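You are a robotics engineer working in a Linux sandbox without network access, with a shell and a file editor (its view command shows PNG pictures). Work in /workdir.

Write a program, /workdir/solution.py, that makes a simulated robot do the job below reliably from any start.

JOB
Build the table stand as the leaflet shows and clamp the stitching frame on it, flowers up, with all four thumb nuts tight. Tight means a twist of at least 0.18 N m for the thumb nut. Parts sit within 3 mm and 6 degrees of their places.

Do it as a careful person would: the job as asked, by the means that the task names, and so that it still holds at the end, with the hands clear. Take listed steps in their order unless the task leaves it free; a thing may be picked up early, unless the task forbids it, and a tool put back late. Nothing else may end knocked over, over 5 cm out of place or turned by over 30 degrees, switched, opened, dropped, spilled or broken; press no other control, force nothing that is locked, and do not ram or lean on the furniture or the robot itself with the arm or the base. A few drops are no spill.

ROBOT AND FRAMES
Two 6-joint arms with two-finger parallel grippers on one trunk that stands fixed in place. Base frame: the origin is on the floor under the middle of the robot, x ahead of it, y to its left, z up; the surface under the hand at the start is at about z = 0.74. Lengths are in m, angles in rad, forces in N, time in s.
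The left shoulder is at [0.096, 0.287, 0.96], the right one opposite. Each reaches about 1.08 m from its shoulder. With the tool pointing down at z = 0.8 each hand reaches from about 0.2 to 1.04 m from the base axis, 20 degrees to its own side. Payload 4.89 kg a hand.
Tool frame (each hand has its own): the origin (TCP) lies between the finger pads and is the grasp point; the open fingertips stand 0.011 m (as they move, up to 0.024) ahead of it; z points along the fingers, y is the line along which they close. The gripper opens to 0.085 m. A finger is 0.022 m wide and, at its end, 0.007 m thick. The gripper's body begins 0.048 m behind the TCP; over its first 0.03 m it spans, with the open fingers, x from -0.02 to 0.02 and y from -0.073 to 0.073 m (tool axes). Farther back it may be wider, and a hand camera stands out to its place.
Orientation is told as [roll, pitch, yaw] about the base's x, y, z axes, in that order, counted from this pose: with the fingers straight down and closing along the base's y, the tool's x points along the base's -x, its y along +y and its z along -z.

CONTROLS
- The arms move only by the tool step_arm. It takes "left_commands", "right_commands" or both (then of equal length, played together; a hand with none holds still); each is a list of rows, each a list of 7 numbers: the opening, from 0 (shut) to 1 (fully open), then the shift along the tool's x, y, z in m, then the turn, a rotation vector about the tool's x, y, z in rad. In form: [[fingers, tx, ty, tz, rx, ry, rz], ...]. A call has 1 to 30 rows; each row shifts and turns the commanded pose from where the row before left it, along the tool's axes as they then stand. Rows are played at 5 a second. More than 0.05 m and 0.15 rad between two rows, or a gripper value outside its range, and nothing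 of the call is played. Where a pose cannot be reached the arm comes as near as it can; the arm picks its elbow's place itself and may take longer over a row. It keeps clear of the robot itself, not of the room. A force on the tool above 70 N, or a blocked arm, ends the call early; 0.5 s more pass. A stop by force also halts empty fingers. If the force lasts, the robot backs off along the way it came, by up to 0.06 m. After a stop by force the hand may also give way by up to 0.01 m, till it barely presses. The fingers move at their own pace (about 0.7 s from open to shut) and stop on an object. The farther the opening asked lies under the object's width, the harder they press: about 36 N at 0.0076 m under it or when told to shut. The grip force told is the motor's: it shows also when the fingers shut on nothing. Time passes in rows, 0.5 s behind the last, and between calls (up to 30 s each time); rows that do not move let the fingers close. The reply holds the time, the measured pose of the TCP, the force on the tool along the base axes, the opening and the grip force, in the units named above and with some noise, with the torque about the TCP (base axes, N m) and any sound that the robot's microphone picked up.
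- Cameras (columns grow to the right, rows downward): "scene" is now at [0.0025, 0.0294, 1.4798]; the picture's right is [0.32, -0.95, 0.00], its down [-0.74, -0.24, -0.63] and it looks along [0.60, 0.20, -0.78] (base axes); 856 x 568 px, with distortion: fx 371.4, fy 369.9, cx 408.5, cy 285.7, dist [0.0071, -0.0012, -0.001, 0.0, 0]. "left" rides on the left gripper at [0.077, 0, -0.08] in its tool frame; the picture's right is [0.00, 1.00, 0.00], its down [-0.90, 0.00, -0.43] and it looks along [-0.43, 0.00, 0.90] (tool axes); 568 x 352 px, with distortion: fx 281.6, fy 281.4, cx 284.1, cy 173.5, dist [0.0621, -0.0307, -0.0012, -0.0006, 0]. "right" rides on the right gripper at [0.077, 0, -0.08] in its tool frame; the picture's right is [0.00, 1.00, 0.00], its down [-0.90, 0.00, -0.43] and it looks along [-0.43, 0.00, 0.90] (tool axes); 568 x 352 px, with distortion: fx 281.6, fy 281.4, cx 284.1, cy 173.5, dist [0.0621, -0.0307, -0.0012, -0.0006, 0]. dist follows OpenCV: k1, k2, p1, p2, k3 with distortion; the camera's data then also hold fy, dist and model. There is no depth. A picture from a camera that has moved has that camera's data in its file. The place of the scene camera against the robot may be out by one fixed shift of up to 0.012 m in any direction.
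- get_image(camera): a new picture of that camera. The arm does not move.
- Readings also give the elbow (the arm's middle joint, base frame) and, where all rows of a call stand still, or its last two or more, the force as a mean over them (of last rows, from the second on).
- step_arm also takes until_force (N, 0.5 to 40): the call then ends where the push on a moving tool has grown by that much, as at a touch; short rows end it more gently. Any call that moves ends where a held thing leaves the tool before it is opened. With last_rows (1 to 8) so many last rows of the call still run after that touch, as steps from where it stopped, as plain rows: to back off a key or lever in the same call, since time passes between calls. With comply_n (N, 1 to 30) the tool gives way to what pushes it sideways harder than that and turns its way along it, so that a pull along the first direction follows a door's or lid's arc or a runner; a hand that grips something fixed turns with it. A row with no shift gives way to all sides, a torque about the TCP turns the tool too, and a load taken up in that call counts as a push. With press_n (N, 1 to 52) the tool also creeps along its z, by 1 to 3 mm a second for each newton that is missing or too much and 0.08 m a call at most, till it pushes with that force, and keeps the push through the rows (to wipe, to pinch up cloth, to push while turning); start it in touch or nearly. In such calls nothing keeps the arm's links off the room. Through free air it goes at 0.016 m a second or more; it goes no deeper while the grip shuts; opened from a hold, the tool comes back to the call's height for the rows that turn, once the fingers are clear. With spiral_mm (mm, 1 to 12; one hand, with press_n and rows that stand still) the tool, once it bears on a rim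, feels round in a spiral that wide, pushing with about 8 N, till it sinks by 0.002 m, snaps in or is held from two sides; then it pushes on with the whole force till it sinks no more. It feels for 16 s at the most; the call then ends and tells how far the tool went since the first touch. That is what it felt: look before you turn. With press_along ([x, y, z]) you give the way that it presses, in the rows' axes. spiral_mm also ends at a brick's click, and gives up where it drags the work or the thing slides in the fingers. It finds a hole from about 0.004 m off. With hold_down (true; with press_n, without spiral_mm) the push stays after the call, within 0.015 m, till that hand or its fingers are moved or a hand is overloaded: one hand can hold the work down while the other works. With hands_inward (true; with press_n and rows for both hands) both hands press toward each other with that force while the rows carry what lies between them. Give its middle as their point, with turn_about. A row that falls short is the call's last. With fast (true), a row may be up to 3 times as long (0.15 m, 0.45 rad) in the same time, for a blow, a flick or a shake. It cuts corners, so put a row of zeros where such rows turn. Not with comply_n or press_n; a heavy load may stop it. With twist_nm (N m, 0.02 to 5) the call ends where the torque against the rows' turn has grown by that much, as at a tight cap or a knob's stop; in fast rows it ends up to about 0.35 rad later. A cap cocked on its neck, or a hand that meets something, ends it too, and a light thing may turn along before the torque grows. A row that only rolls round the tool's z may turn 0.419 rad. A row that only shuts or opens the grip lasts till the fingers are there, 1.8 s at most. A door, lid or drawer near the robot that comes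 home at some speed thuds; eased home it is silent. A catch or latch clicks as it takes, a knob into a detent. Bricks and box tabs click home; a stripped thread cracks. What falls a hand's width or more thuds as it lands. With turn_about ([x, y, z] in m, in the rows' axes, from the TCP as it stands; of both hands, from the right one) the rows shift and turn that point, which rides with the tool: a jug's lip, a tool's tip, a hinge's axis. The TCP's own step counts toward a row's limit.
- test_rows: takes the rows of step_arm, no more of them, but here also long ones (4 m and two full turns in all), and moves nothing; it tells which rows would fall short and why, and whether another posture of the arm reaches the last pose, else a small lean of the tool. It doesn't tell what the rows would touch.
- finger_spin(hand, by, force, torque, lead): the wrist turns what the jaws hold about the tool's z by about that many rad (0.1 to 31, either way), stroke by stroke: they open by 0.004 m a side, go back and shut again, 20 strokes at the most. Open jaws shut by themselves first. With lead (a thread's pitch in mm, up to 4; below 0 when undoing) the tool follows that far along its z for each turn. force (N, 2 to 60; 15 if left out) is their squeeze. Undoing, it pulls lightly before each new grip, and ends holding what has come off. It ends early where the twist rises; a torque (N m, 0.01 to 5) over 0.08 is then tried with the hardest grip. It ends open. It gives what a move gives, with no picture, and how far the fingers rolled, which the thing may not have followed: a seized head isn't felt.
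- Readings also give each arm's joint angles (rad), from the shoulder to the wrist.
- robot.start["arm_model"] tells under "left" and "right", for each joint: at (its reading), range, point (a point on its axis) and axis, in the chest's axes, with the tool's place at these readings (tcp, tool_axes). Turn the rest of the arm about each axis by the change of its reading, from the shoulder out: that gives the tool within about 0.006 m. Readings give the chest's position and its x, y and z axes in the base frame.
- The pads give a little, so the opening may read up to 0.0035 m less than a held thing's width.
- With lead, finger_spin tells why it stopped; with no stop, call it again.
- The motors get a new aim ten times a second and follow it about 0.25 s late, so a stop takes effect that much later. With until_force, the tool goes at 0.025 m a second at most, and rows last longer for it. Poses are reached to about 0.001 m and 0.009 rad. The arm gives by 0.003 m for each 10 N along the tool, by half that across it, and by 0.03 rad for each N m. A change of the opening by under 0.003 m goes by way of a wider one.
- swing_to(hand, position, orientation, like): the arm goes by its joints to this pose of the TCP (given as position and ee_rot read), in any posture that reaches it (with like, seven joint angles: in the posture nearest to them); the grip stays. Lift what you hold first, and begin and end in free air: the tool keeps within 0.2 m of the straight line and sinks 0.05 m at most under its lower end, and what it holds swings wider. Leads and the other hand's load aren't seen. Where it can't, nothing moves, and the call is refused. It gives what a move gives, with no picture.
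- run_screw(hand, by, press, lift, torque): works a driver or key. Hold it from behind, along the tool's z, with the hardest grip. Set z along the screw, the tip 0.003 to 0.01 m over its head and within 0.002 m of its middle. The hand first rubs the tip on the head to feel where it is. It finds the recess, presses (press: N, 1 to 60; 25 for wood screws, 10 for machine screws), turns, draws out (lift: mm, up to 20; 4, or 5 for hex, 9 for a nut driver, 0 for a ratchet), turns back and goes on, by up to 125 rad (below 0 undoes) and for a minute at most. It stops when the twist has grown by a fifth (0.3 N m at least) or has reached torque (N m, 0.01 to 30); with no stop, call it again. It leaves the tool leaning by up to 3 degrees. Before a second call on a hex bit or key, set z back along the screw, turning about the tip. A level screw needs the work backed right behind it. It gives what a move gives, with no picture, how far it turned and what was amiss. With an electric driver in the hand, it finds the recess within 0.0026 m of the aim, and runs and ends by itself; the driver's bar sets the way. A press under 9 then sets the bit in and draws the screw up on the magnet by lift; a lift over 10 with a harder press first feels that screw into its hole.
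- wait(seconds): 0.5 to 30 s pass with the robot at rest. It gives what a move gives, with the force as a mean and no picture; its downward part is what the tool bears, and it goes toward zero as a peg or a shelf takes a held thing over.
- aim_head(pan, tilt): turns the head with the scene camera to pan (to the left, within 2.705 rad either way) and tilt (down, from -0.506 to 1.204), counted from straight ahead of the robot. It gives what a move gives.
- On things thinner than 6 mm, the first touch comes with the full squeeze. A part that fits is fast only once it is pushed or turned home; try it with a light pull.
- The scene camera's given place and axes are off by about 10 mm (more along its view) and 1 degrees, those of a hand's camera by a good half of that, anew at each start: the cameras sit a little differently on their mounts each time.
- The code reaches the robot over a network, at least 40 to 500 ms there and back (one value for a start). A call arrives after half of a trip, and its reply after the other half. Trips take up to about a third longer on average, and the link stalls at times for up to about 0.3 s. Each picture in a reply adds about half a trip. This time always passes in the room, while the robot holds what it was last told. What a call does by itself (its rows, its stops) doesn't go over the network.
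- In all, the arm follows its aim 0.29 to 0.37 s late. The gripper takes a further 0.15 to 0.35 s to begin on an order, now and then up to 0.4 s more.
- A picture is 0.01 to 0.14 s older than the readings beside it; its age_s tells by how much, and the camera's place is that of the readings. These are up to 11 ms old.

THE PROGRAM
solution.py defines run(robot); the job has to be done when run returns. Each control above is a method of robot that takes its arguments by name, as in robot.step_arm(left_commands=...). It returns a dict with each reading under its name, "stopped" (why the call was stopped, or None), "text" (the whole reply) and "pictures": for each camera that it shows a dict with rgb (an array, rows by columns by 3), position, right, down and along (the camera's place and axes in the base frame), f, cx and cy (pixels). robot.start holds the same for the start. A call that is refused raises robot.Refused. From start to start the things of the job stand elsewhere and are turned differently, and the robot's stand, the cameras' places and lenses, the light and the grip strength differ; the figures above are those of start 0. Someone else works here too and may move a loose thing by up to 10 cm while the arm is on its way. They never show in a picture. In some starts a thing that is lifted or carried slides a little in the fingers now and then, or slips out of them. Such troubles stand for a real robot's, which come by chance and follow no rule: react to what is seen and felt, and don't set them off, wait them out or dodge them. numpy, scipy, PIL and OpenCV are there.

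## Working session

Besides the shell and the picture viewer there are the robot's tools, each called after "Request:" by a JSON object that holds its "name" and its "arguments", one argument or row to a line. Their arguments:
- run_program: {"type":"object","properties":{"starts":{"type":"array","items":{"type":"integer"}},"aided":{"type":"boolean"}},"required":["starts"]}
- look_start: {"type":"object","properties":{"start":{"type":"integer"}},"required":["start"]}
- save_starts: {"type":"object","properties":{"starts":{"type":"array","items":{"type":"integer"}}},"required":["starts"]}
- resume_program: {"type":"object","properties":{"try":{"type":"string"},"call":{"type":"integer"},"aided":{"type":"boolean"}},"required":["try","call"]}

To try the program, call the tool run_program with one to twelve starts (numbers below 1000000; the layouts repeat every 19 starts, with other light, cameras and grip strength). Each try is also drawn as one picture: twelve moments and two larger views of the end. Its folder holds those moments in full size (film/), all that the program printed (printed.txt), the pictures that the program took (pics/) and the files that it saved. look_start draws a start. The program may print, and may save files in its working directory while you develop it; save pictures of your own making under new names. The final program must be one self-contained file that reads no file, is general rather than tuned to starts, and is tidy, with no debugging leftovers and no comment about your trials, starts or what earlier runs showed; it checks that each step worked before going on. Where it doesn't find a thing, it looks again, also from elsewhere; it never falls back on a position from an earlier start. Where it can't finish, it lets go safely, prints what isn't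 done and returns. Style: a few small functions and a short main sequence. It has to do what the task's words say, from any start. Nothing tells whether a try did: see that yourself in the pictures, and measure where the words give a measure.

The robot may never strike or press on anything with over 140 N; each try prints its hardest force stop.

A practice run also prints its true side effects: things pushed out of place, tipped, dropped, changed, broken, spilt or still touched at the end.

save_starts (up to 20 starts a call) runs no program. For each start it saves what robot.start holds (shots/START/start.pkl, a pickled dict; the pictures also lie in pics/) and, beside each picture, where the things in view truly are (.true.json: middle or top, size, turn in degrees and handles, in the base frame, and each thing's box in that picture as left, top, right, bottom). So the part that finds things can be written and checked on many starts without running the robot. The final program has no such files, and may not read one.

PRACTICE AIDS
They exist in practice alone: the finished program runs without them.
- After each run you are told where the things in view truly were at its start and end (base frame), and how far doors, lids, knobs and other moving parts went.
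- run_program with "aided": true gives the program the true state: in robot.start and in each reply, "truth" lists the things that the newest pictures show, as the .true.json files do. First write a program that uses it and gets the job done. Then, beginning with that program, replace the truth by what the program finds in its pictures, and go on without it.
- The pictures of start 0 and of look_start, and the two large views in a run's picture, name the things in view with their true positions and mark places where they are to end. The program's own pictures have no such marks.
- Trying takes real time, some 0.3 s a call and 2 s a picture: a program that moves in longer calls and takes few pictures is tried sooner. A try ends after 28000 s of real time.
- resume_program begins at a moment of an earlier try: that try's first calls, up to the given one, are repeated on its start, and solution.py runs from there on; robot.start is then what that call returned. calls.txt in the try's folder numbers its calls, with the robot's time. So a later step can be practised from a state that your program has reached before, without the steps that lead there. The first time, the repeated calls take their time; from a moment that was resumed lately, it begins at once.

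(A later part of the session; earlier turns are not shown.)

Request:
{"name": "run_program", "arguments": {
  "starts": [2,48,52,100,101,102,103,104,105,106,107,108],
  "aided": true
}}

```text
start 2: the program ran to its end; ended at 1814 s after 506 calls; force stops 0; side effects: none; picture: runs/023_start2/film.png
truly, at the start (base frame, m): stand board middle [0.579, 0.267, 0.751], turned -88.0 degrees; stand leg middle [0.599, 0.074, 0.819], turned -91.0 degrees; toe clamp middle [0.387, 0.07, 0.75], turned -11.0 degrees; stand leg middle [0.598, 0.007, 0.819], turned -91.0 degrees; toe clamp middle [0.351, 0.182, 0.75], turned -18.0 degrees; stand leg middle [0.597, -0.059, 0.819], turned -91.0 degrees; toe clamp middle [0.446, -0.057, 0.75], turned -38.0 degrees; stand leg middle [0.596, -0.126, 0.819], turned -91.0 degrees; toe clamp middle [0.441, -0.172, 0.75], turned -77.0 degrees; side bar middle [0.597, 0.577, 0.75], turned -6.0 degrees; side bar middle [0.742, 0.568, 0.75], turned -178.0 degrees; stitching frame middle [0.451, 0.579, 0.747], turned -90.0 degrees; needle dish middle [0.511, 0.054, 0.752], turned -68.0 degrees; pincushion middle [0.365, -0.17, 0.762], turned -13.0 degrees; chart post middle [0.705, 0.006, 0.823], turned -101.0 degrees; stitch chart card middle [0.678, -0.126, 0.78], turned -101.0 degrees
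truly, at the end (base frame, m): stand board middle [0.579, 0.267, 0.751], turned -88.0 degrees; toe clamp middle [0.489, 0.379, 0.878], turned 91.0 degrees; stand leg middle [0.672, 0.385, 0.821], turned -180.0 degrees; toe clamp middle [0.661, 0.384, 0.878], turned -88.0 degrees; stand leg middle [0.485, 0.149, 0.821], turned -180.0 degrees; toe clamp middle [0.668, 0.154, 0.878], turned -88.0 degrees; stand leg middle [0.478, 0.379, 0.821], turned 90.0 degrees; toe clamp middle [0.496, 0.149, 0.878], turned 92.0 degrees; side bar middle [0.582, 0.147, 0.862], turned -88.0 degrees; side bar middle [0.576, 0.387, 0.862], turned 92.0 degrees; stitching frame middle [0.579, 0.267, 0.871], turned -88.0 degrees; needle dish middle [0.465, 0.303, 0.768], turned -88.0 degrees; pincushion middle [0.468, 0.209, 0.771], turned -118.0 degrees; chart post middle [0.7, 0.27, 0.825], turned 92.0 degrees; stitch chart card middle [0.7, 0.271, 0.924], turned 92.0 degrees; thumb nut middle [0.478, 0.379, 0.896], turned -54.0 degrees
the stand is built and the frame is clamped

start 48: the program ran to its end; ended at 1749 s after 503 calls; force stops 0; side effects: none; picture: runs/023_start48/film.png
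truly, at the start (base frame, m): stand board middle [0.675, 0.199, 0.751], turned -89.0 degrees; stand leg middle [0.696, 0.0, 0.819], turned -90.0 degrees; toe clamp middle [0.46, -0.209, 0.75], turned 21.0 degrees; stand leg middle [0.696, -0.067, 0.819], turned -90.0 degrees; toe clamp middle [0.545, -0.104, 0.75], turned 98.0 degrees; stand leg middle [0.696, -0.133, 0.819], turned -90.0 degrees; toe clamp middle [0.622, -0.081, 0.75], turned 88.0 degrees; stand leg middle [0.696, -0.2, 0.819], turned -90.0 degrees; toe clamp middle [0.464, 0.047, 0.75], turned 25.0 degrees; side bar middle [0.868, 0.3, 0.75], turned 179.0 degrees; side bar middle [0.753, 0.59, 0.75], turned -128.0 degrees; stitching frame middle [0.535, 0.532, 0.747], turned -100.0 degrees; needle dish middle [0.561, -0.009, 0.752], turned 19.0 degrees; pincushion middle [0.856, -0.076, 0.762], turned -120.0 degrees; chart post middle [0.782, -0.054, 0.823], turned -93.0 degrees; stitch chart card middle [0.773, -0.189, 0.78], turned -93.0 degrees
truly, at the end (base frame, m): stand board middle [0.675, 0.199, 0.751], turned -89.0 degrees; toe clamp middle [0.586, 0.311, 0.878], turned 92.0 degrees; stand leg middle [0.769, 0.316, 0.821], turned -180.0 degrees; toe clamp middle [0.591, 0.082, 0.878], turned 91.0 degrees; stand leg middle [0.58, 0.081, 0.821], turned -179.0 degrees; toe clamp middle [0.763, 0.086, 0.878], turned -89.0 degrees; stand leg middle [0.576, 0.312, 0.821], turned -90.0 degrees; toe clamp middle [0.758, 0.315, 0.878], turned -87.0 degrees; side bar middle [0.678, 0.079, 0.862], turned -89.0 degrees; side bar middle [0.672, 0.318, 0.862], turned 92.0 degrees; stitching frame middle [0.675, 0.198, 0.871], turned -88.0 degrees; needle dish middle [0.562, 0.236, 0.768],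 turned 91.0 degrees; pincushion middle [0.564, 0.142, 0.771], turned 111.0 degrees; chart post middle [0.797, 0.201, 0.825], turned -89.0 degrees; stitch chart card middle [0.797, 0.202, 0.924], turned -89.0 degrees; thumb nut middle [0.576, 0.312, 0.896], turned 149.0 degrees
the stand is built and the frame is clamped

start 52: the program ran to its end; ended at 1817 s after 516 calls; force stops 0; side effects: none; picture: runs/023_start52/film.png
truly, at the start (base frame, m): stand board middle [0.647, 0.269, 0.751], turned -91.0 degrees; stand leg middle [0.693, 0.078, 0.819], turned -90.0 degrees; toe clamp middle [0.856, 0.005, 0.75], turned -122.0 degrees; stand leg middle [0.693, 0.011, 0.819], turned -90.0 degrees; toe clamp middle [0.539, 0.083, 0.75], turned -75.0 degrees; stand leg middle [0.692, -0.055, 0.819], turned -90.0 degrees; toe clamp middle [0.496, -0.1, 0.75], turned 30.0 degrees; stand leg middle [0.692, -0.122, 0.819], turned -90.0 degrees; toe clamp middle [0.553, -0.182, 0.75], turned -160.0 degrees; side bar middle [0.698, 0.6, 0.75], turned 4.0 degrees; side bar middle [0.847, 0.596, 0.75], turned -146.0 degrees; stitching frame middle [0.555, 0.592, 0.747], turned -96.0 degrees; needle dish middle [0.615, -0.022, 0.752], turned -104.0 degrees; pincushion middle [0.897, -0.105, 0.762], turned -162.0 degrees; chart post middle [0.778, 0.031, 0.823], turned -90.0 degrees; stitch chart card middle [0.776, -0.104, 0.78], turned -90.0 degrees
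truly, at the end (base frame, m): stand board middle [0.647, 0.269, 0.751], turned -91.0 degrees; stand leg middle [0.551, 0.385, 0.821], turned 88.0 degrees; toe clamp middle [0.56, 0.155, 0.878], turned 90.0 degrees; stand leg middle [0.549, 0.155, 0.821], turned 178.0 degrees; toe clamp middle [0.562, 0.384, 0.878], turned 89.0 degrees; stand leg middle [0.745, 0.383, 0.821], turned 178.0 degrees; toe clamp middle [0.731, 0.153, 0.878], turned -91.0 degrees; toe clamp middle [0.733, 0.382, 0.878], turned -91.0 degrees; side bar middle [0.649, 0.389, 0.862], turned 89.0 degrees; side bar middle [0.645, 0.149, 0.862], turned -91.0 degrees; stitching frame middle [0.647, 0.268, 0.871], turned -91.0 degrees; needle dish middle [0.536, 0.309, 0.768], turned -90.0 degrees; pincushion middle [0.534, 0.215, 0.771], turned 67.0 degrees; chart post middle [0.769, 0.267, 0.825], turned -91.0 degrees; stitch chart card middle [0.769, 0.267, 0.924], turned 89.0 degrees; thumb nut middle [0.745, 0.383, 0.896], turned -99.0 degrees
not done: leg

start 100: the program crashed; ended at 177 s after 77 calls; force stops 0; side effects: none; picture: runs/023_start100/film.png
truly, at the start (base frame, m): stand board middle [0.59, 0.226, 0.751], turned -90.0 degrees; stand leg middle [0.649, 0.017, 0.819], turned -89.0 degrees; toe clamp middle [0.476, 0.028, 0.75], turned -58.0 degrees; stand leg middle [0.65, -0.05, 0.819], turned -89.0 degrees; toe clamp middle [0.388, 0.088, 0.75], turned -22.0 degrees; stand leg middle [0.651, -0.116, 0.819], turned -89.0 degrees; toe clamp middle [0.518, -0.222, 0.75], turned -110.0 degrees; stand leg middle [0.652, -0.183, 0.819], turned -89.0 degrees; toe clamp middle [0.802, -0.033, 0.75], turned -146.0 degrees; side bar middle [0.62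, 0.513, 0.75], turned -8.0 degrees; side bar middle [0.846, 0.533, 0.75], turned -73.0 degrees; stitching frame middle [0.484, 0.534, 0.747], turned -95.0 degrees; needle dish middle [0.574, -0.057, 0.752], turned -86.0 degrees; pincushion middle [0.419, -0.115, 0.762], turned 90.0 degrees; chart post middle [0.728, -0.043, 0.823], turned -88.0 degrees; stitch chart card middle [0.731, -0.178, 0.78], turned -88.0 degrees
truly, at the end (base frame, m): stand board middle [0.59, 0.226, 0.751], turned -90.0 degrees; stand leg middle [0.649, 0.016, 0.819], turned -89.0 degrees; toe clamp middle [0.476, 0.028, 0.75], turned -58.0 degrees; stand leg middle [0.65, -0.051, 0.819], turned -89.0 degrees; toe clamp middle [0.388, 0.088, 0.75], turned -22.0 degrees; stand leg middle [0.654, -0.157, 0.815], turned -89.0 degrees; toe clamp middle [0.518, -0.222, 0.75], turned -110.0 degrees; stand leg middle [0.653, -0.196, 0.82], turned -89.0 degrees; toe clamp middle [0.802, -0.033, 0.75], turned -146.0 degrees; side bar middle [0.62, 0.513, 0.75], turned -8.0 degrees; stitching frame middle [0.484, 0.534, 0.747], turned -95.0 degrees; needle dish middle [0.478, 0.266, 0.768], turned 90.0 degrees; pincushion middle [0.478, 0.17, 0.771], turned -17.0 degrees; chart post middle [0.728, -0.043, 0.823], turned -88.0 degrees; stitch chart card middle [0.731, -0.178, 0.78], turned -88.0 degrees; thumb nut middle [0.428, -0.055, 0.748], turned 56.0 degrees
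Traceback (most recent call last):
  File "solution.py", line 1619, in run
    build(bench, left)
    ~~~~~^^^^^^^^^^^^^
  File "solution.py", line 1588, in build
    keep_trying(lambda: step(bench, kind, place), lambda: recover(bench, kind), 6)
    ~~~~~~~~~~~^^^^^^^^^^^^^^^^^^^^^^^^^^^^^^^^^^^^^^^^^^^^^^^^^^^^^^^^^^^^^^^^^^^
  File "solution.py", line 1182, in keep_trying
    remedy()
    ~~~~~~^^
  File "solution.py", line 1588, in <lambda>
    keep_trying(lambda: step(bench, kind, place), lambda: recover(bench, kind), 6)
                                                          ~~~~~~~^^^^^^^^^^^^^
  File "solution.py", line 1487, in recover
    draw_back(arm, min(max(arm.opening, float(arm.width) + 0.008), 0.085))
    ~~~~~~~~~^^^^^^^^^^^^^^^^^^^^^^^^^^^^^^^^^^^^^^^^^^^^^^^^^^^^^^^^^^^^^
  File "solution.py", line 1420, in draw_back
    arm.move(backed(arm.aim, 0.025), backed(arm.aim, 0.085), step=0.03)
    ~~~~~~~~^^^^^^^^^^^^^^^^^^^^^^^^^^^^^^^^^^^^^^^^^^^^^^^^^^^^^^^^^^^
TypeError: dev_drop.<locals>.part() got an unexpected keyword argument 'step'

start 101: the program ran to its end; ended at 1683 s after 513 calls; force stops 0; side effects: none; picture: runs/023_start101/film.png
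truly, at the start (base frame, m): stand board middle [0.581, 0.21, 0.751], turned -90.0 degrees; stand leg middle [0.649, -0.005, 0.819], turned -89.0 degrees; toe clamp middle [0.485, 0.02, 0.75], turned 125.0 degrees; stand leg middle [0.65, -0.072, 0.819], turned -89.0 degrees; toe clamp middle [0.557, -0.098, 0.75], turned -81.0 degrees; stand leg middle [0.652, -0.138, 0.819], turned -89.0 degrees; toe clamp middle [0.483, -0.139, 0.75], turned -100.0 degrees; stand leg middle [0.654, -0.205, 0.819], turned -89.0 degrees; toe clamp middle [0.579, -0.244, 0.75], turned -85.0 degrees; side bar middle [0.633, 0.52, 0.75], turned 0.0 degrees; side bar middle [0.782, 0.448, 0.75], turned 169.0 degrees; stitching frame middle [0.486, 0.538, 0.747], turned -85.0 degrees; needle dish middle [0.566, -0.011, 0.752], turned -66.0 degrees; pincushion middle [0.801, -0.081, 0.762], turned -136.0 degrees; chart post middle [0.731, -0.035, 0.823], turned -90.0 degrees; stitch chart card middle [0.729, -0.17, 0.78], turned -90.0 degrees
truly, at the end (base frame, m): stand board middle [0.581, 0.21, 0.751], turned -90.0 degrees; toe clamp middle [0.496, 0.324, 0.878], turned 89.0 degrees; stand leg middle [0.484, 0.095, 0.821], turned 89.0 degrees; toe clamp middle [0.495, 0.096, 0.878], turned 90.0 degrees; toe clamp middle [0.667, 0.095, 0.878], turned -90.0 degrees; stand leg middle [0.484, 0.325, 0.821], turned 180.0 degrees; toe clamp middle [0.667, 0.326, 0.878], turned -90.0 degrees; side bar middle [0.581, 0.09, 0.862], turned -90.0 degrees; side bar middle [0.581, 0.329, 0.862], turned 90.0 degrees; stitching frame middle [0.581, 0.21, 0.871], turned -90.0 degrees; needle dish middle [0.469, 0.25, 0.768], turned -90.0 degrees; pincushion middle [0.469, 0.155, 0.771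], turned 121.0 degrees; chart post middle [0.731, -0.035, 0.823], turned -90.0 degrees; stitch chart card middle [0.729, -0.17, 0.78], turned -90.0 degrees; thumb nut middle [0.484, 0.096, 0.896], turned -154.0 degrees; thumb nut middle [0.63, 0.035, 0.751], turned 121.0 degrees
stopped: no thumb nut can be taken
not done: thumb nut, chart post, card

start 102: the program ran to its end; ended at 1024 s after 421 calls; force stops 0; side effects: none; picture: runs/023_start102/film.png
truly, at the start (base frame, m): stand board middle [0.618, 0.254, 0.751], turned 5.0 degrees; stand leg middle [0.657, 0.053, 0.819], turned -90.0 degrees; toe clamp middle [0.473, 0.014, 0.75], turned -95.0 degrees; stand leg middle [0.657, -0.014, 0.819], turned -90.0 degrees; toe clamp middle [0.408, 0.052, 0.75], turned -45.0 degrees; stand leg middle [0.657, -0.08, 0.819], turned -90.0 degrees; toe clamp middle [0.483, -0.043, 0.75], turned -60.0 degrees; stand leg middle [0.657, -0.147, 0.819], turned -90.0 degrees; toe clamp middle [0.529, -0.175, 0.75], turned 103.0 degrees; side bar middle [0.608, 0.577, 0.75], turned 171.0 degrees; side bar middle [0.727, 0.584, 0.75], turned 178.0 degrees; stitching frame middle [0.473, 0.579, 0.747], turned -87.0 degrees; needle dish middle [0.586, 0.007, 0.752], turned 92.0 degrees; pincushion middle [0.875, -0.019, 0.762], turned 0.0 degrees; chart post middle [0.741, 0.007, 0.823], turned -93.0 degrees; stitch chart card middle [0.732, -0.127, 0.78], turned -93.0 degrees
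truly, at the end (base frame, m): stand board middle [0.618, 0.254, 0.751], turned 5.0 degrees; stand leg middle [0.513, 0.147, 0.821], turned -175.0 degrees; toe clamp middle [0.473, 0.014, 0.75], turned -95.0 degrees; stand leg middle [0.494, 0.34, 0.821], turned 95.0 degrees; toe clamp middle [0.408, 0.052, 0.75], turned -45.0 degrees; stand leg middle [0.723, 0.362, 0.821], turned -174.0 degrees; toe clamp middle [0.483, -0.043, 0.75], turned -60.0 degrees; stand leg middle [0.742, 0.169, 0.821], turned -174.0 degrees; toe clamp middle [0.529, -0.175, 0.75], turned 103.0 degrees; side bar middle [0.738, 0.266, 0.862], turned 5.0 degrees; side bar middle [0.607, 0.419, 0.769], turned 180.0 degrees; stitching frame middle [0.473, 0.579, 0.747], turned -87.0 degrees; needle dish middle [0.589, 0.139, 0.768], turned 6.0 degrees; pincushion middle [0.683, 0.148, 0.771], turned -77.0 degrees; chart post middle [0.741, 0.007, 0.823], turned -93.0 degrees; stitch chart card middle [0.732, -0.127, 0.78], turned -93.0 degrees
stopped: no side bar can be taken
not done: side bar, frame, toe clamp, toe clamp, toe clamp, toe clamp, thumb nut, thumb nut, thumb nut, thumb nut, chart post, card

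start 103: the program ran to its end; ended at 1772 s after 517 calls; force stops 0; side effects: none; picture: runs/023_start103/film.png
truly, at the start (base frame, m): stand board middle [0.546, 0.116, 0.751], turned -92.0 degrees; stand leg middle [0.647, -0.112, 0.819], turned -90.0 degrees; toe clamp middle [0.552, -0.138, 0.75], turned -127.0 degrees; stand leg middle [0.647, -0.179, 0.819], turned -90.0 degrees; toe clamp middle [0.843, -0.222, 0.75], turned 174.0 degrees; stand leg middle [0.646, -0.245, 0.819], turned -90.0 degrees; toe clamp middle [0.573, -0.327, 0.75], turned -160.0 degrees; stand leg middle [0.646, -0.312, 0.819], turned -90.0 degrees; toe clamp middle [0.416, -0.36, 0.75], turned 46.0 degrees; side bar middle [0.647, 0.431, 0.75], turned -4.0 degrees; side bar middle [0.833, 0.453, 0.75], turned -90.0 degrees; stitching frame middle [0.505, 0.44, 0.747], turned -89.0 degrees; needle dish middle [0.809, 0.022, 0.752], turned 104.0 degrees; pincushion middle [0.807, -0.143, 0.762], turned 76.0 degrees; chart post middle [0.731, -0.135, 0.823], turned -90.0 degrees; stitch chart card middle [0.729, -0.27, 0.78], turned -90.0 degrees
truly, at the end (base frame, m): stand board middle [0.546, 0.116, 0.751], turned -92.0 degrees; stand leg middle [0.454, 0.235, 0.821], turned 177.0 degrees; toe clamp middle [0.637, 0.227, 0.878], turned -93.0 degrees; toe clamp middle [0.465, 0.234, 0.878], turned 87.0 degrees; stand leg middle [0.647, 0.227, 0.821], turned -94.0 degrees; toe clamp middle [0.456, 0.005, 0.878], turned 87.0 degrees; stand leg middle [0.445, 0.005, 0.821], turned -4.0 degrees; toe clamp middle [0.628, -0.002, 0.878], turned -92.0 degrees; side bar middle [0.542, -0.004, 0.862], turned -92.0 degrees; side bar middle [0.551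, 0.235, 0.862], turned 88.0 degrees; stitching frame middle [0.546, 0.116, 0.871], turned -92.0 degrees; needle dish middle [0.437, 0.161, 0.768], turned -92.0 degrees; pincushion middle [0.433, 0.065, 0.771], turned -35.0 degrees; chart post middle [0.668, 0.111, 0.825], turned 88.0 degrees; stitch chart card middle [0.669, 0.112, 0.924], turned 88.0 degrees; thumb nut middle [0.445, 0.005, 0.896], turned 3.0 degrees
the stand is built and the frame is clamped

start 104: the program ran to its end; ended at 1703 s after 523 calls; force stops 0; side effects: none; picture: runs/023_start104/film.png
truly, at the start (base frame, m): stand board middle [0.581, 0.21, 0.751], turned -90.0 degrees; stand leg middle [0.66, 0.004, 0.819], turned -90.0 degrees; toe clamp middle [0.52, 0.015, 0.75], turned -155.0 degrees; stand leg middle [0.66, -0.063, 0.819], turned -90.0 degrees; toe clamp middle [0.502, -0.098, 0.75], turned -20.0 degrees; stand leg middle [0.659, -0.129, 0.819], turned -90.0 degrees; toe clamp middle [0.444, -0.086, 0.75], turned 177.0 degrees; stand leg middle [0.659, -0.196, 0.819], turned -90.0 degrees; toe clamp middle [0.455, -0.188, 0.75], turned -175.0 degrees; side bar middle [0.769, 0.467, 0.75], turned 179.0 degrees; side bar middle [0.682, 0.565, 0.75], turned -2.0 degrees; stitching frame middle [0.54, 0.518, 0.747], turned -100.0 degrees; needle dish middle [0.582, 0.007, 0.752], turned -94.0 degrees; pincushion middle [0.815, -0.007, 0.762], turned -177.0 degrees; chart post middle [0.731, -0.035, 0.823], turned -90.0 degrees; stitch chart card middle [0.729, -0.17, 0.78], turned -90.0 degrees
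truly, at the end (base frame, m): stand board middle [0.581, 0.21, 0.751], turned -90.0 degrees; stand leg middle [0.484, 0.095, 0.821], turned 89.0 degrees; toe clamp middle [0.495, 0.095, 0.878], turned 92.0 degrees; stand leg middle [0.484, 0.325, 0.821], turned 89.0 degrees; toe clamp middle [0.667, 0.095, 0.878], turned -88.0 degrees; toe clamp middle [0.495, 0.325, 0.878], turned 90.0 degrees; stand leg middle [0.678, 0.325, 0.821], turned 89.0 degrees; toe clamp middle [0.666, 0.326, 0.878], turned -90.0 degrees; side bar middle [0.581, 0.09, 0.862], turned -90.0 degrees; side bar middle [0.581, 0.329, 0.862], turned 90.0 degrees; stitching frame middle [0.581, 0.21, 0.871], turned -90.0 degrees; needle dish middle [0.469, 0.249, 0.768], turned 90.0 degrees; pincushion middle [0.469, 0.155, 0.771], turned -13.0 degrees; chart post middle [0.703, 0.21, 0.825], turned -90.0 degrees; stitch chart card middle [0.702, 0.211, 0.924], turned 90.0 degrees; thumb nut middle [0.484, 0.325, 0.896], turned -2.0 degrees
the stand is built and the frame is clamped

start 105: the program ran to its end; ended at 2132 s after 702 calls; force stops 0; side effects: none; picture: runs/023_start105/film.png
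truly, at the start (base frame, m): stand board middle [0.675, 0.199, 0.751], turned -89.0 degrees; stand leg middle [0.696, 0.0, 0.819], turned -90.0 degrees; toe clamp middle [0.46, -0.209, 0.75], turned 21.0 degrees; stand leg middle [0.696, -0.067, 0.819], turned -90.0 degrees; toe clamp middle [0.545, -0.104, 0.75], turned 98.0 degrees; stand leg middle [0.696, -0.133, 0.819], turned -90.0 degrees; toe clamp middle [0.622, -0.081, 0.75], turned 88.0 degrees; stand leg middle [0.696, -0.2, 0.819], turned -90.0 degrees; toe clamp middle [0.464, 0.047, 0.75], turned 25.0 degrees; side bar middle [0.868, 0.3, 0.75], turned 179.0 degrees; side bar middle [0.753, 0.59, 0.75], turned -128.0 degrees; stitching frame middle [0.535, 0.532, 0.747], turned -100.0 degrees; needle dish middle [0.561, -0.009, 0.752], turned 19.0 degrees; pincushion middle [0.856, -0.076, 0.762], turned -120.0 degrees; chart post middle [0.782, -0.054, 0.823], turned -93.0 degrees; stitch chart card middle [0.773, -0.189, 0.78], turned -93.0 degrees
truly, at the end (base frame, m): stand board middle [0.675, 0.199, 0.751], turned -89.0 degrees; toe clamp middle [0.587, 0.312, 0.878], turned 91.0 degrees; toe clamp middle [0.758, 0.316, 0.878], turned -89.0 degrees; stand leg middle [0.58, 0.082, 0.821], turned -180.0 degrees; toe clamp middle [0.764, 0.086, 0.878], turned -89.0 degrees; stand leg middle [0.575, 0.312, 0.821], turned -90.0 degrees; toe clamp middle [0.591, 0.082, 0.878], turned 91.0 degrees; side bar middle [0.673, 0.318, 0.862], turned 91.0 degrees; side bar middle [0.677, 0.079, 0.862], turned -89.0 degrees; stitching frame middle [0.675, 0.199, 0.871], turned -89.0 degrees; needle dish middle [0.562, 0.237, 0.768], turned 91.0 degrees; pincushion middle [0.564, 0.141, 0.771],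 turned -94.0 degrees; chart post middle [0.836, 0.204, 0.766], turned -92.0 degrees; stitch chart card middle [0.773, -0.189, 0.78], turned -93.0 degrees; thumb nut middle [0.575, 0.312, 0.896], turned 156.0 degrees; thumb nut middle [0.774, 0.086, 0.896], turned 105.0 degrees
stopped: no chart post can be taken
not done: chart post, card

start 106: the program ran to its end; ended at 739 s after 301 calls; force stops 0; side effects: none; picture: runs/023_start106/film.png
truly, at the start (base frame, m): stand board middle [0.585, 0.202, 0.751], turned 0.0 degrees; stand leg middle [0.585, -0.003, 0.819], turned -84.0 degrees; toe clamp middle [0.404, 0.009, 0.75], turned 24.0 degrees; stand leg middle [0.593, -0.07, 0.819], turned -84.0 degrees; toe clamp middle [0.434, -0.201, 0.75], turned -51.0 degrees; stand leg middle [0.6, -0.136, 0.819], turned -84.0 degrees; toe clamp middle [0.459, -0.099, 0.75], turned 178.0 degrees; stand leg middle [0.608, -0.202, 0.819], turned -84.0 degrees; toe clamp middle [0.355, -0.113, 0.75], turned 0.0 degrees; side bar middle [0.57, 0.544, 0.75], turned -2.0 degrees; side bar middle [0.73, 0.563, 0.75], turned -96.0 degrees; stitching frame middle [0.434, 0.523, 0.747], turned -83.0 degrees; needle dish middle [0.512, -0.044, 0.752], turned -87.0 degrees; pincushion middle [0.807, -0.07, 0.762], turned 168.0 degrees; chart post middle [0.681, -0.035, 0.823], turned -90.0 degrees; stitch chart card middle [0.679, -0.17, 0.78], turned -90.0 degrees
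truly, at the end (base frame, m): stand board middle [0.585, 0.202, 0.751], turned 0.0 degrees; stand leg middle [0.7, 0.104, 0.821], turned 0.0 degrees; toe clamp middle [0.404, 0.009, 0.75], turned 24.0 degrees; stand leg middle [0.47, 0.106, 0.821], turned 90.0 degrees; toe clamp middle [0.434, -0.201, 0.75], turned -51.0 degrees; stand leg middle [0.701, 0.298, 0.821], turned -180.0 degrees; toe clamp middle [0.459, -0.099, 0.75], turned 178.0 degrees; stand leg middle [0.471, 0.3, 0.821], turned 90.0 degrees; toe clamp middle [0.355, -0.113, 0.75], turned 0.0 degrees; side bar middle [0.756, 0.199, 0.76], turned 4.0 degrees; side bar middle [0.704, 0.202, 0.862], turned 0.0 degrees; stitching frame middle [0.434, 0.523, 0.747], turned -83.0 degrees; needle dish middle [0.544, 0.091, 0.768], turned 180.0 degrees; pincushion middle [0.64, 0.089, 0.771], turned 78.0 degrees; chart post middle [0.681, -0.035, 0.823], turned -90.0 degrees; stitch chart card middle [0.679, -0.17, 0.78], turned -90.0 degrees
stopped: no side bar can be taken
not done: side bar, frame, toe clamp, toe clamp, toe clamp, toe clamp, thumb nut, thumb nut, thumb nut, thumb nut, chart post, card

start 107: the program ran to its end; ended at 870 s after 380 calls; force stops 0; side effects: none; picture: runs/023_start107/film.png
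truly, at the start (base frame, m): stand board middle [0.658, 0.252, 0.751], turned 95.0 degrees; stand leg middle [0.749, 0.039, 0.819], turned -92.0 degrees; toe clamp middle [0.596, -0.129, 0.75], turned 49.0 degrees; stand leg middle [0.747, -0.028, 0.819], turned -92.0 degrees; toe clamp middle [0.574, 0.053, 0.75], turned 103.0 degrees; stand leg middle [0.745, -0.094, 0.819], turned -92.0 degrees; toe clamp middle [0.583, -0.028, 0.75], turned -91.0 degrees; stand leg middle [0.743, -0.161, 0.819], turned -92.0 degrees; toe clamp middle [0.651, -0.186, 0.75], turned 176.0 degrees; side bar middle [0.792, 0.661, 0.75], turned -87.0 degrees; side bar middle [0.832, 0.539, 0.75], turned -86.0 degrees; stitching frame middle [0.57, 0.594, 0.747], turned -91.0 degrees; needle dish middle [0.651, 0.007, 0.752], turned -96.0 degrees; pincushion middle [0.893, 0.196, 0.762], turned 105.0 degrees; chart post middle [0.834, 0.002, 0.823], turned -87.0 degrees; stitch chart card middle [0.84, -0.132, 0.78], turned -87.0 degrees
truly, at the end (base frame, m): stand board middle [0.659, 0.259, 0.751], turned 96.0 degrees; stand leg middle [0.825, 0.038, 0.772], turned -91.0 degrees; toe clamp middle [0.596, -0.129, 0.75], turned 49.0 degrees; stand leg middle [0.768, 0.156, 0.821], turned -172.0 degrees; toe clamp middle [0.574, 0.053, 0.75], turned 103.0 degrees; stand leg middle [0.742, 0.384, 0.821], turned -174.0 degrees; toe clamp middle [0.583, -0.028, 0.75], turned -91.0 degrees; stand leg middle [0.575, 0.134, 0.821], turned 6.0 degrees; toe clamp middle [0.651, -0.186, 0.75], turned 176.0 degrees; side bar middle [0.792, 0.661, 0.75], turned -87.0 degrees; side bar middle [0.832, 0.539, 0.75], turned -86.0 degrees; stitching frame middle [0.57, 0.594, 0.747], turned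 -91.0 degrees; needle dish middle [0.774, 0.231, 0.768], turned 96.0 degrees; pincushion middle [0.764, 0.326, 0.771], turned 23.0 degrees; chart post middle [0.834, 0.002, 0.823], turned -87.0 degrees; stitch chart card middle [0.84, -0.132, 0.78], turned -87.0 degrees
stopped: no leg can be taken
not done: leg, side bar, side bar, frame, toe clamp, toe clamp, toe clamp, toe clamp, thumb nut, thumb nut, thumb nut, thumb nut, chart post, card

start 108: the program ran to its end; ended at 1047 s after 384 calls; force stops 0; side effects: none; picture: runs/023_start108/film.png
truly, at the start (base frame, m): stand board middle [0.687, 0.217, 0.751], turned -91.0 degrees; stand leg middle [0.755, 0.005, 0.819], turned -89.0 degrees; toe clamp middle [0.56, 0.027, 0.75], turned 33.0 degrees; stand leg middle [0.756, -0.062, 0.819], turned -89.0 degrees; toe clamp middle [0.684, 0.041, 0.75], turned -90.0 degrees; stand leg middle [0.758, -0.128, 0.819], turned -89.0 degrees; toe clamp middle [0.582, -0.095, 0.75], turned 89.0 degrees; stand leg middle [0.759, -0.195, 0.819], turned -89.0 degrees; toe clamp middle [0.499, 0.035, 0.75], turned -151.0 degrees; side bar middle [0.729, 0.51, 0.75], turned 1.0 degrees; side bar middle [0.911, 0.543, 0.75], turned -108.0 degrees; stitching frame middle [0.594, 0.517, 0.747], turned -90.0 degrees; needle dish middle [0.669, -0.048, 0.752], turned -106.0 degrees; pincushion middle [0.976, -0.065, 0.762], turned -90.0 degrees; chart post middle [0.833, -0.022, 0.823], turned -90.0 degrees; stitch chart card middle [0.831, -0.157, 0.78], turned -90.0 degrees
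truly, at the end (base frame, m): stand board middle [0.687, 0.217, 0.751], turned -91.0 degrees; stand leg middle [0.782, 0.1, 0.821], turned 179.0 degrees; toe clamp middle [0.56, 0.027, 0.75], turned 33.0 degrees; stand leg middle [0.786, 0.33, 0.821], turned 179.0 degrees; toe clamp middle [0.684, 0.041, 0.75], turned -90.0 degrees; stand leg middle [0.588, 0.103, 0.821], turned -1.0 degrees; toe clamp middle [0.582, -0.095, 0.75], turned 89.0 degrees; stand leg middle [0.592, 0.333, 0.821], turned 89.0 degrees; toe clamp middle [0.499, 0.035, 0.75], turned -151.0 degrees; side bar middle [0.69, 0.336, 0.862], turned 89.0 degrees; side bar middle [0.686, 0.096, 0.862], turned -91.0 degrees; stitching frame middle [0.685, 0.216, 0.873], turned -91.0 degrees; needle dish middle [0.577, 0.259, 0.768], turned -91.0 degrees; pincushion middle [0.575, 0.164, 0.771], turned 138.0 degrees; chart post middle [0.833, -0.022, 0.823], turned -90.0 degrees; stitch chart card middle [0.831, -0.157, 0.78], turned -90.0 degrees
solution.py:1130: UserWarning: Gimbal lock detected. Setting third angle to zero since it is not possible to uniquely determine all angles.
  found = mosaic.search(self.whole(lost[0]), outline, self.rests(kind, thorough), self.known(), len(lost), least)
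stopped: no frame can be taken
not done: frame, toe clamp, toe clamp, toe clamp, toe clamp, thumb nut, thumb nut, thumb nut, thumb nut, chart post, card
```

```bash
cd /workdir; for s in 2 48 52 101 103 104 105; do echo "== $s $(grep gripped runs/023_start$s/log.txt | awk '$4==25.5{print $NF}' | head -1)"; grep -E "^TW" runs/023_start$s/log.txt | awk '$2=="probe"{printf "[%s %s %s%s] ", $3, $5, $7, ($0 ~ /torque grew/) ? "" : "!"; next} {if ($2==0.19 && last!=0.19) printf "\n"; last=$2; printf "%s%s:%s ", $2, ($3=="True")?"T":"f", $5}'; echo; done; python tab.py 023 1500 | cut -c1-1100
```

```text
== 2 21.4

0.19f:3.00 0.19T:2.07 0.27f:3.00 [0.15 0.04 0.081] [0.18 0.00 0.013] [0.21 -0.01 0.406] [0.24 0.04 0.438!] 
0.19f:3.00 0.19T:2.09 0.27f:2.99 [0.15 0.01 0.089] [0.18 -0.04 0.020] [0.21 -0.03 0.039] [0.24 -0.01 0.432!] 
0.19f:3.00 0.19T:2.30 0.27f:3.00 [0.15 0.00 0.014] [0.18 -0.02 0.291] [0.21 0.03 0.438!] 
0.19f:3.00 0.19T:2.40 0.27f:3.00 [0.15 -0.02 0.017] [0.18 -0.03 0.025] [0.21 -0.04 0.403] [0.24 -0.03 0.433!] 
== 48 21.1

0.19f:3.00 0.19T:2.22 0.27f:2.99 [0.15 0.02 0.010] [0.18 -0.04 0.255] [0.21 -0.03 0.026] [0.24 -0.05 0.033] [0.27 -0.05 0.436!] 
0.19f:3.00 0.19T:2.14 0.27f:2.99 [0.15 0.04 0.155] [0.18 0.01 0.027] [0.21 0.00 0.017] [0.24 -0.05 0.032] [0.27 0.07 0.434!] 
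0.19f:3.00 0.19T:2.22 0.27f:3.00 [0.15 0.02 0.010] [0.18 0.00 0.011] [0.21 -0.05 0.295] [0.24 0.06 0.433!] 
0.19f:3.00 0.19T:2.05 0.27f:3.00 [0.15 0.03 0.218] [0.18 -0.01 0.011] [0.21 0.03 0.017] [0.24 -0.03 0.433] [0.27 -0.02 0.435!] 
== 52 22.9

0.19f:2.99 0.19T:2.19 0.27f:2.99 [0.15 0.03 0.023] [0.18 -0.05 0.188] [0.21 0.03 0.035] [0.24 0.01 0.058] [0.27 0.03 0.432!] 
0.19f:3.00 0.19T:2.23 0.27f:2.99 [0.15 0.04 0.012] [0.18 -0.02 0.020] [0.21 -0.02 0.297] [0.24 -0.05 0.045] [0.27 -0.02 0.436!] 
0.19f:3.00 0.19T:2.27 0.27f:2.99 [0.15 0.02 0.012] [0.18 -0.05 0.019] [0.21 -0.03 0.341] [0.24 -0.05 0.026] [0.27 -0.07 0.430!] 
0.19f:3.00 0.19T:2.38 0.27f:2.99 [0.15 -0.03 0.106] [0.18 -0.04 0.015] [0.21 -0.03 0.021] [0.24 -0.02 0.406] [0.27 -0.04 0.431!] 
== 101 40.6

0.19f:2.99 0.19T:2.08 0.27T:0.13 
0.19f:3.00 0.19T:2.11 0.27T:0.16 
0.19f:3.00 0.19T:2.05 0.27T:0.19 
== 103 41.1

0.19f:3.00 0.19T:2.07 0.27T:0.14 
0.19f:3.00 0.19T:2.09 0.27T:0.15 
0.19f:2.99 0.19T:2.01 0.27T:0.35 
0.19f:2.99 0.19T:1.83 0.27T:0.41 
== 104 33.9

0.19f:3.00 0.19T:2.11 0.27T:0.13 
0.19f:3.00 0.19T:2.12 0.27T:0.33 
0.19f:3.00 0.19T:1.81 0.27T:0.42 
0.19f:3.00 0.19T:2.06 0.27T:0.32 
== 105 21.7

0.19f:3.00 0.19T:2.24 0.27f:2.99 
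0.19f:3.00 0.19T:2.24 0.27f:2.99 
0.19f:3.00 0.19T:2.32 0.27f:2.99 
0.19f:3.00 0.19T:2.08 0.27f:2.99 
== 023_start100
 | dishL. | pincL. | legL !<the leg slipped out>
== 023_start101
 | dishL !<dev drop> | dishL. | pincR. | legL. | legL S79[0,0,0,0,0,3].. | legL. | legL S75[0,2,0,0,0,0] I59. | barL !<dev drop> | barL st77(1.0)....... | barL st81(1.3). | framL. | clamL. P58 | clamL. P58 | clamL. | clamL. | nutL !<dev drop> | nutLoo | nutLoo | nutLoo !<no thumb nut can be taken> !<no thumb nut can be taken> !<no thumb nut can be taken> !<no thumb nut can be taken> !<no thumb nut can be taken> !<no thumb nut can be taken>
== 023_start102
 | dishL. | pincR S69[0,2,0,0,0,0] !<dev drop> | pincR* I64[0,0,0,0,-3,0].. I59. | pincL* S44[-2,0,0,0,-6,0] S50[-3,0,0,0,6,0]. | pincR I55[-1,0,2,0,0,0].. | legL. | legL S72[0,0,0,0,0,3]. | legL I54. | legL. | barL. | barL !<the side bar slipped out> !<no side bar can be taken> !<no side bar can be taken> !<no side bar can be taken> !<no side bar can be taken> !<no side bar can be taken>
== 023_start103
 | dishL. | pincR.. | legL !<dev drop> | legL. | legR st82(1.1). | legR S83[2,0,0,0,0,0]. | legL. P81[0,-2,0,0,0,0] | barL. | barL. | framL !<dev drop> | framL... | clamL !<dev drop> | clamL. P55 | clamL. P59 | clamR. P52 | clamR S85[1,2,0,0,0,2]. | nutLoo | nutLoo | nutLoo P45[-2,1,0,0,0,0] | nutLoo | postR. | cardR. P55[-2,-1,0,0,0,0] P69[0,-1,-2,-1,0,0] P74[-1,0,-2,0,1,-1] P57
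== 023_start104
 | dishL !<dev drop> | dishL...... | pincL. | legL. | legL. | legL. | legL I57. | barL !<dev drop> | barL. | barL. | framL. | clamL. | clamL. | clamL. | clamL. P62[1,-2,0,0,0,0] | nutL !<dev drop> | nutLoo | nutLoo | nutL S56oo | nutL*. | nutLoo | postL. | cardL S62[-5,-4,0,0,0,0]. P87[1,0,0,0,0,4] P58[-2,-3,0,0,0,17] P56[0,-2,0,0,0,-2]
== 023_start105
 | dishL. | pincR !<dev drop> | pincL*. | pincL S67[0,0,5,0,-1,0] I47. | legL. | legL. | legL. | legL. | barL.. | barL S84[2,-1,0,0,0,0]. | framL !<dev drop> I16[0,0,4,0,10,0]. | framL S20[-4,0,0,0,0,0] !<the frame is not where it was> | framL S56 !<the frame slipped out> | framL. | clamL. P60[-1,2,0,0,0,0] | clamL. | clamL. | clamL I77[-2,0,0,0,0,0]. | nutLoo | nutL S74[-2,-2,0,0,0,0] !<the thumb nut is not in the grip> | nutL I81[0,0,3,0,0,0]oo | nutLoo | nutLoo | postL !<dev drop> !<no chart post can be taken> !<no chart post can be taken> !<no chart post can be taken> !<no chart post can be taken> !<no chart post can be taken>
== 023_start106
 | dishL I70[-1,0,5,0,0,0]... | pincR st63(1.0)......@ | legL S74[-1,-1,0,0,0,4] !<dev drop> !<the leg slipped out> | legL. | legL S70[0,0,0,0,0,4]. | legL.. | legL.. | barL !<dev drop> | barL. !<no side bar can be taken> !<no side bar can be taken> !<no side bar can be taken> !<no side bar can be taken> !<no side bar can be taken> !<no side bar can be taken>
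== 023_start107
 | dishL. | pincL. | legL !<dev drop> | legL st52(3.5) I50 st76(3.8) I18 I17[-5,0,0,0,0,0] I26[-6,0,0,0,0,0]......@ I29......@ I25[-6,0,0,0,0,0]......@ I29......@ !<the leg does not go in> I6[4,0,0,0,0,0]. I11[4,0,0,0,8,0]. I11[4,0,0,0,8,0]. | legL S16[-4,-2,0,0,0,1] !<the leg is not where it was> | legL. | legR. !<no leg can be taken> !<no leg can be taken> !<no leg can be taken> !<no leg can be taken> !<no leg can be taken> !<no leg can be taken>
== 023_start108
 | dishL. | pincR. | legL st86(1.1) I59. | legL. | legR. | legR.... | barL. | barL !<the side bar is not in the grip> | barL. | framL !<dev drop> !<no frame can be taken> !<no frame can be taken> !<no frame can be taken> !<no frame can be taken> !<no frame can be taken>
== 023_start2
 | dishL I56. | pincL. | legL. | legL. | legL. | legL. | barL. | barL. | framL. | clamL. P58 | clamL. P57 | clamL. P54 | clamL. P55 | nutLoo | nutLoo | nutLoo | nutL !<the thumb nut slipped out> | nutLoo | postL I58. | cardL S62[-2,-1,0,0,0,0] I71[-3,0,0,0,0,0]. P75[0,-1,0,0,0,-3] P51 P45[1,-2,0,0,0,-1] P57 P70[-1,0,-2,-1,0,0] P35
== 023_start48
 | dishL. | pincR I77[-2,0,4,0,0,0]. | legL. | legL. | legL. | legL. | barL. | barL. | framL I71[-2,0,10,2,4,0].. P66[-2,0,0,0,0,0] | clamL I87[1,0,2,0,-5,0]. P46[0,-2,0,0,0,1] | clamL st63(1.2). P58 | clamL st77(1.5). P58 | clamL.. | nutLoo | nutLoo | nutLoo | nutLoo | postL.. | cardL I52. P59[-2,0,0,0,0,0] P58 P54 P76[-1,0,-2,0,0,-1] P35
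== 023_start52
 | dishL I76[0,0,6,0,0,0]. | pincR. | legL. | legL. | legL. | legL.. | barL I81[-1,0,5,0,3,0]. | barL. | framL. | clamL. | clamL. | clamL. | clamL I83[-2,0,2,0,4,0]. P57 | nutLoo | nutLoo | nutL st72(1.1)oo | nutLoo | postL !<dev drop> | postL. | cardL S71[-3,-2,0,0,0,0]. P71[-1,0,0,0,0,-6] P50[1,0,0,0,0,4] P50
```

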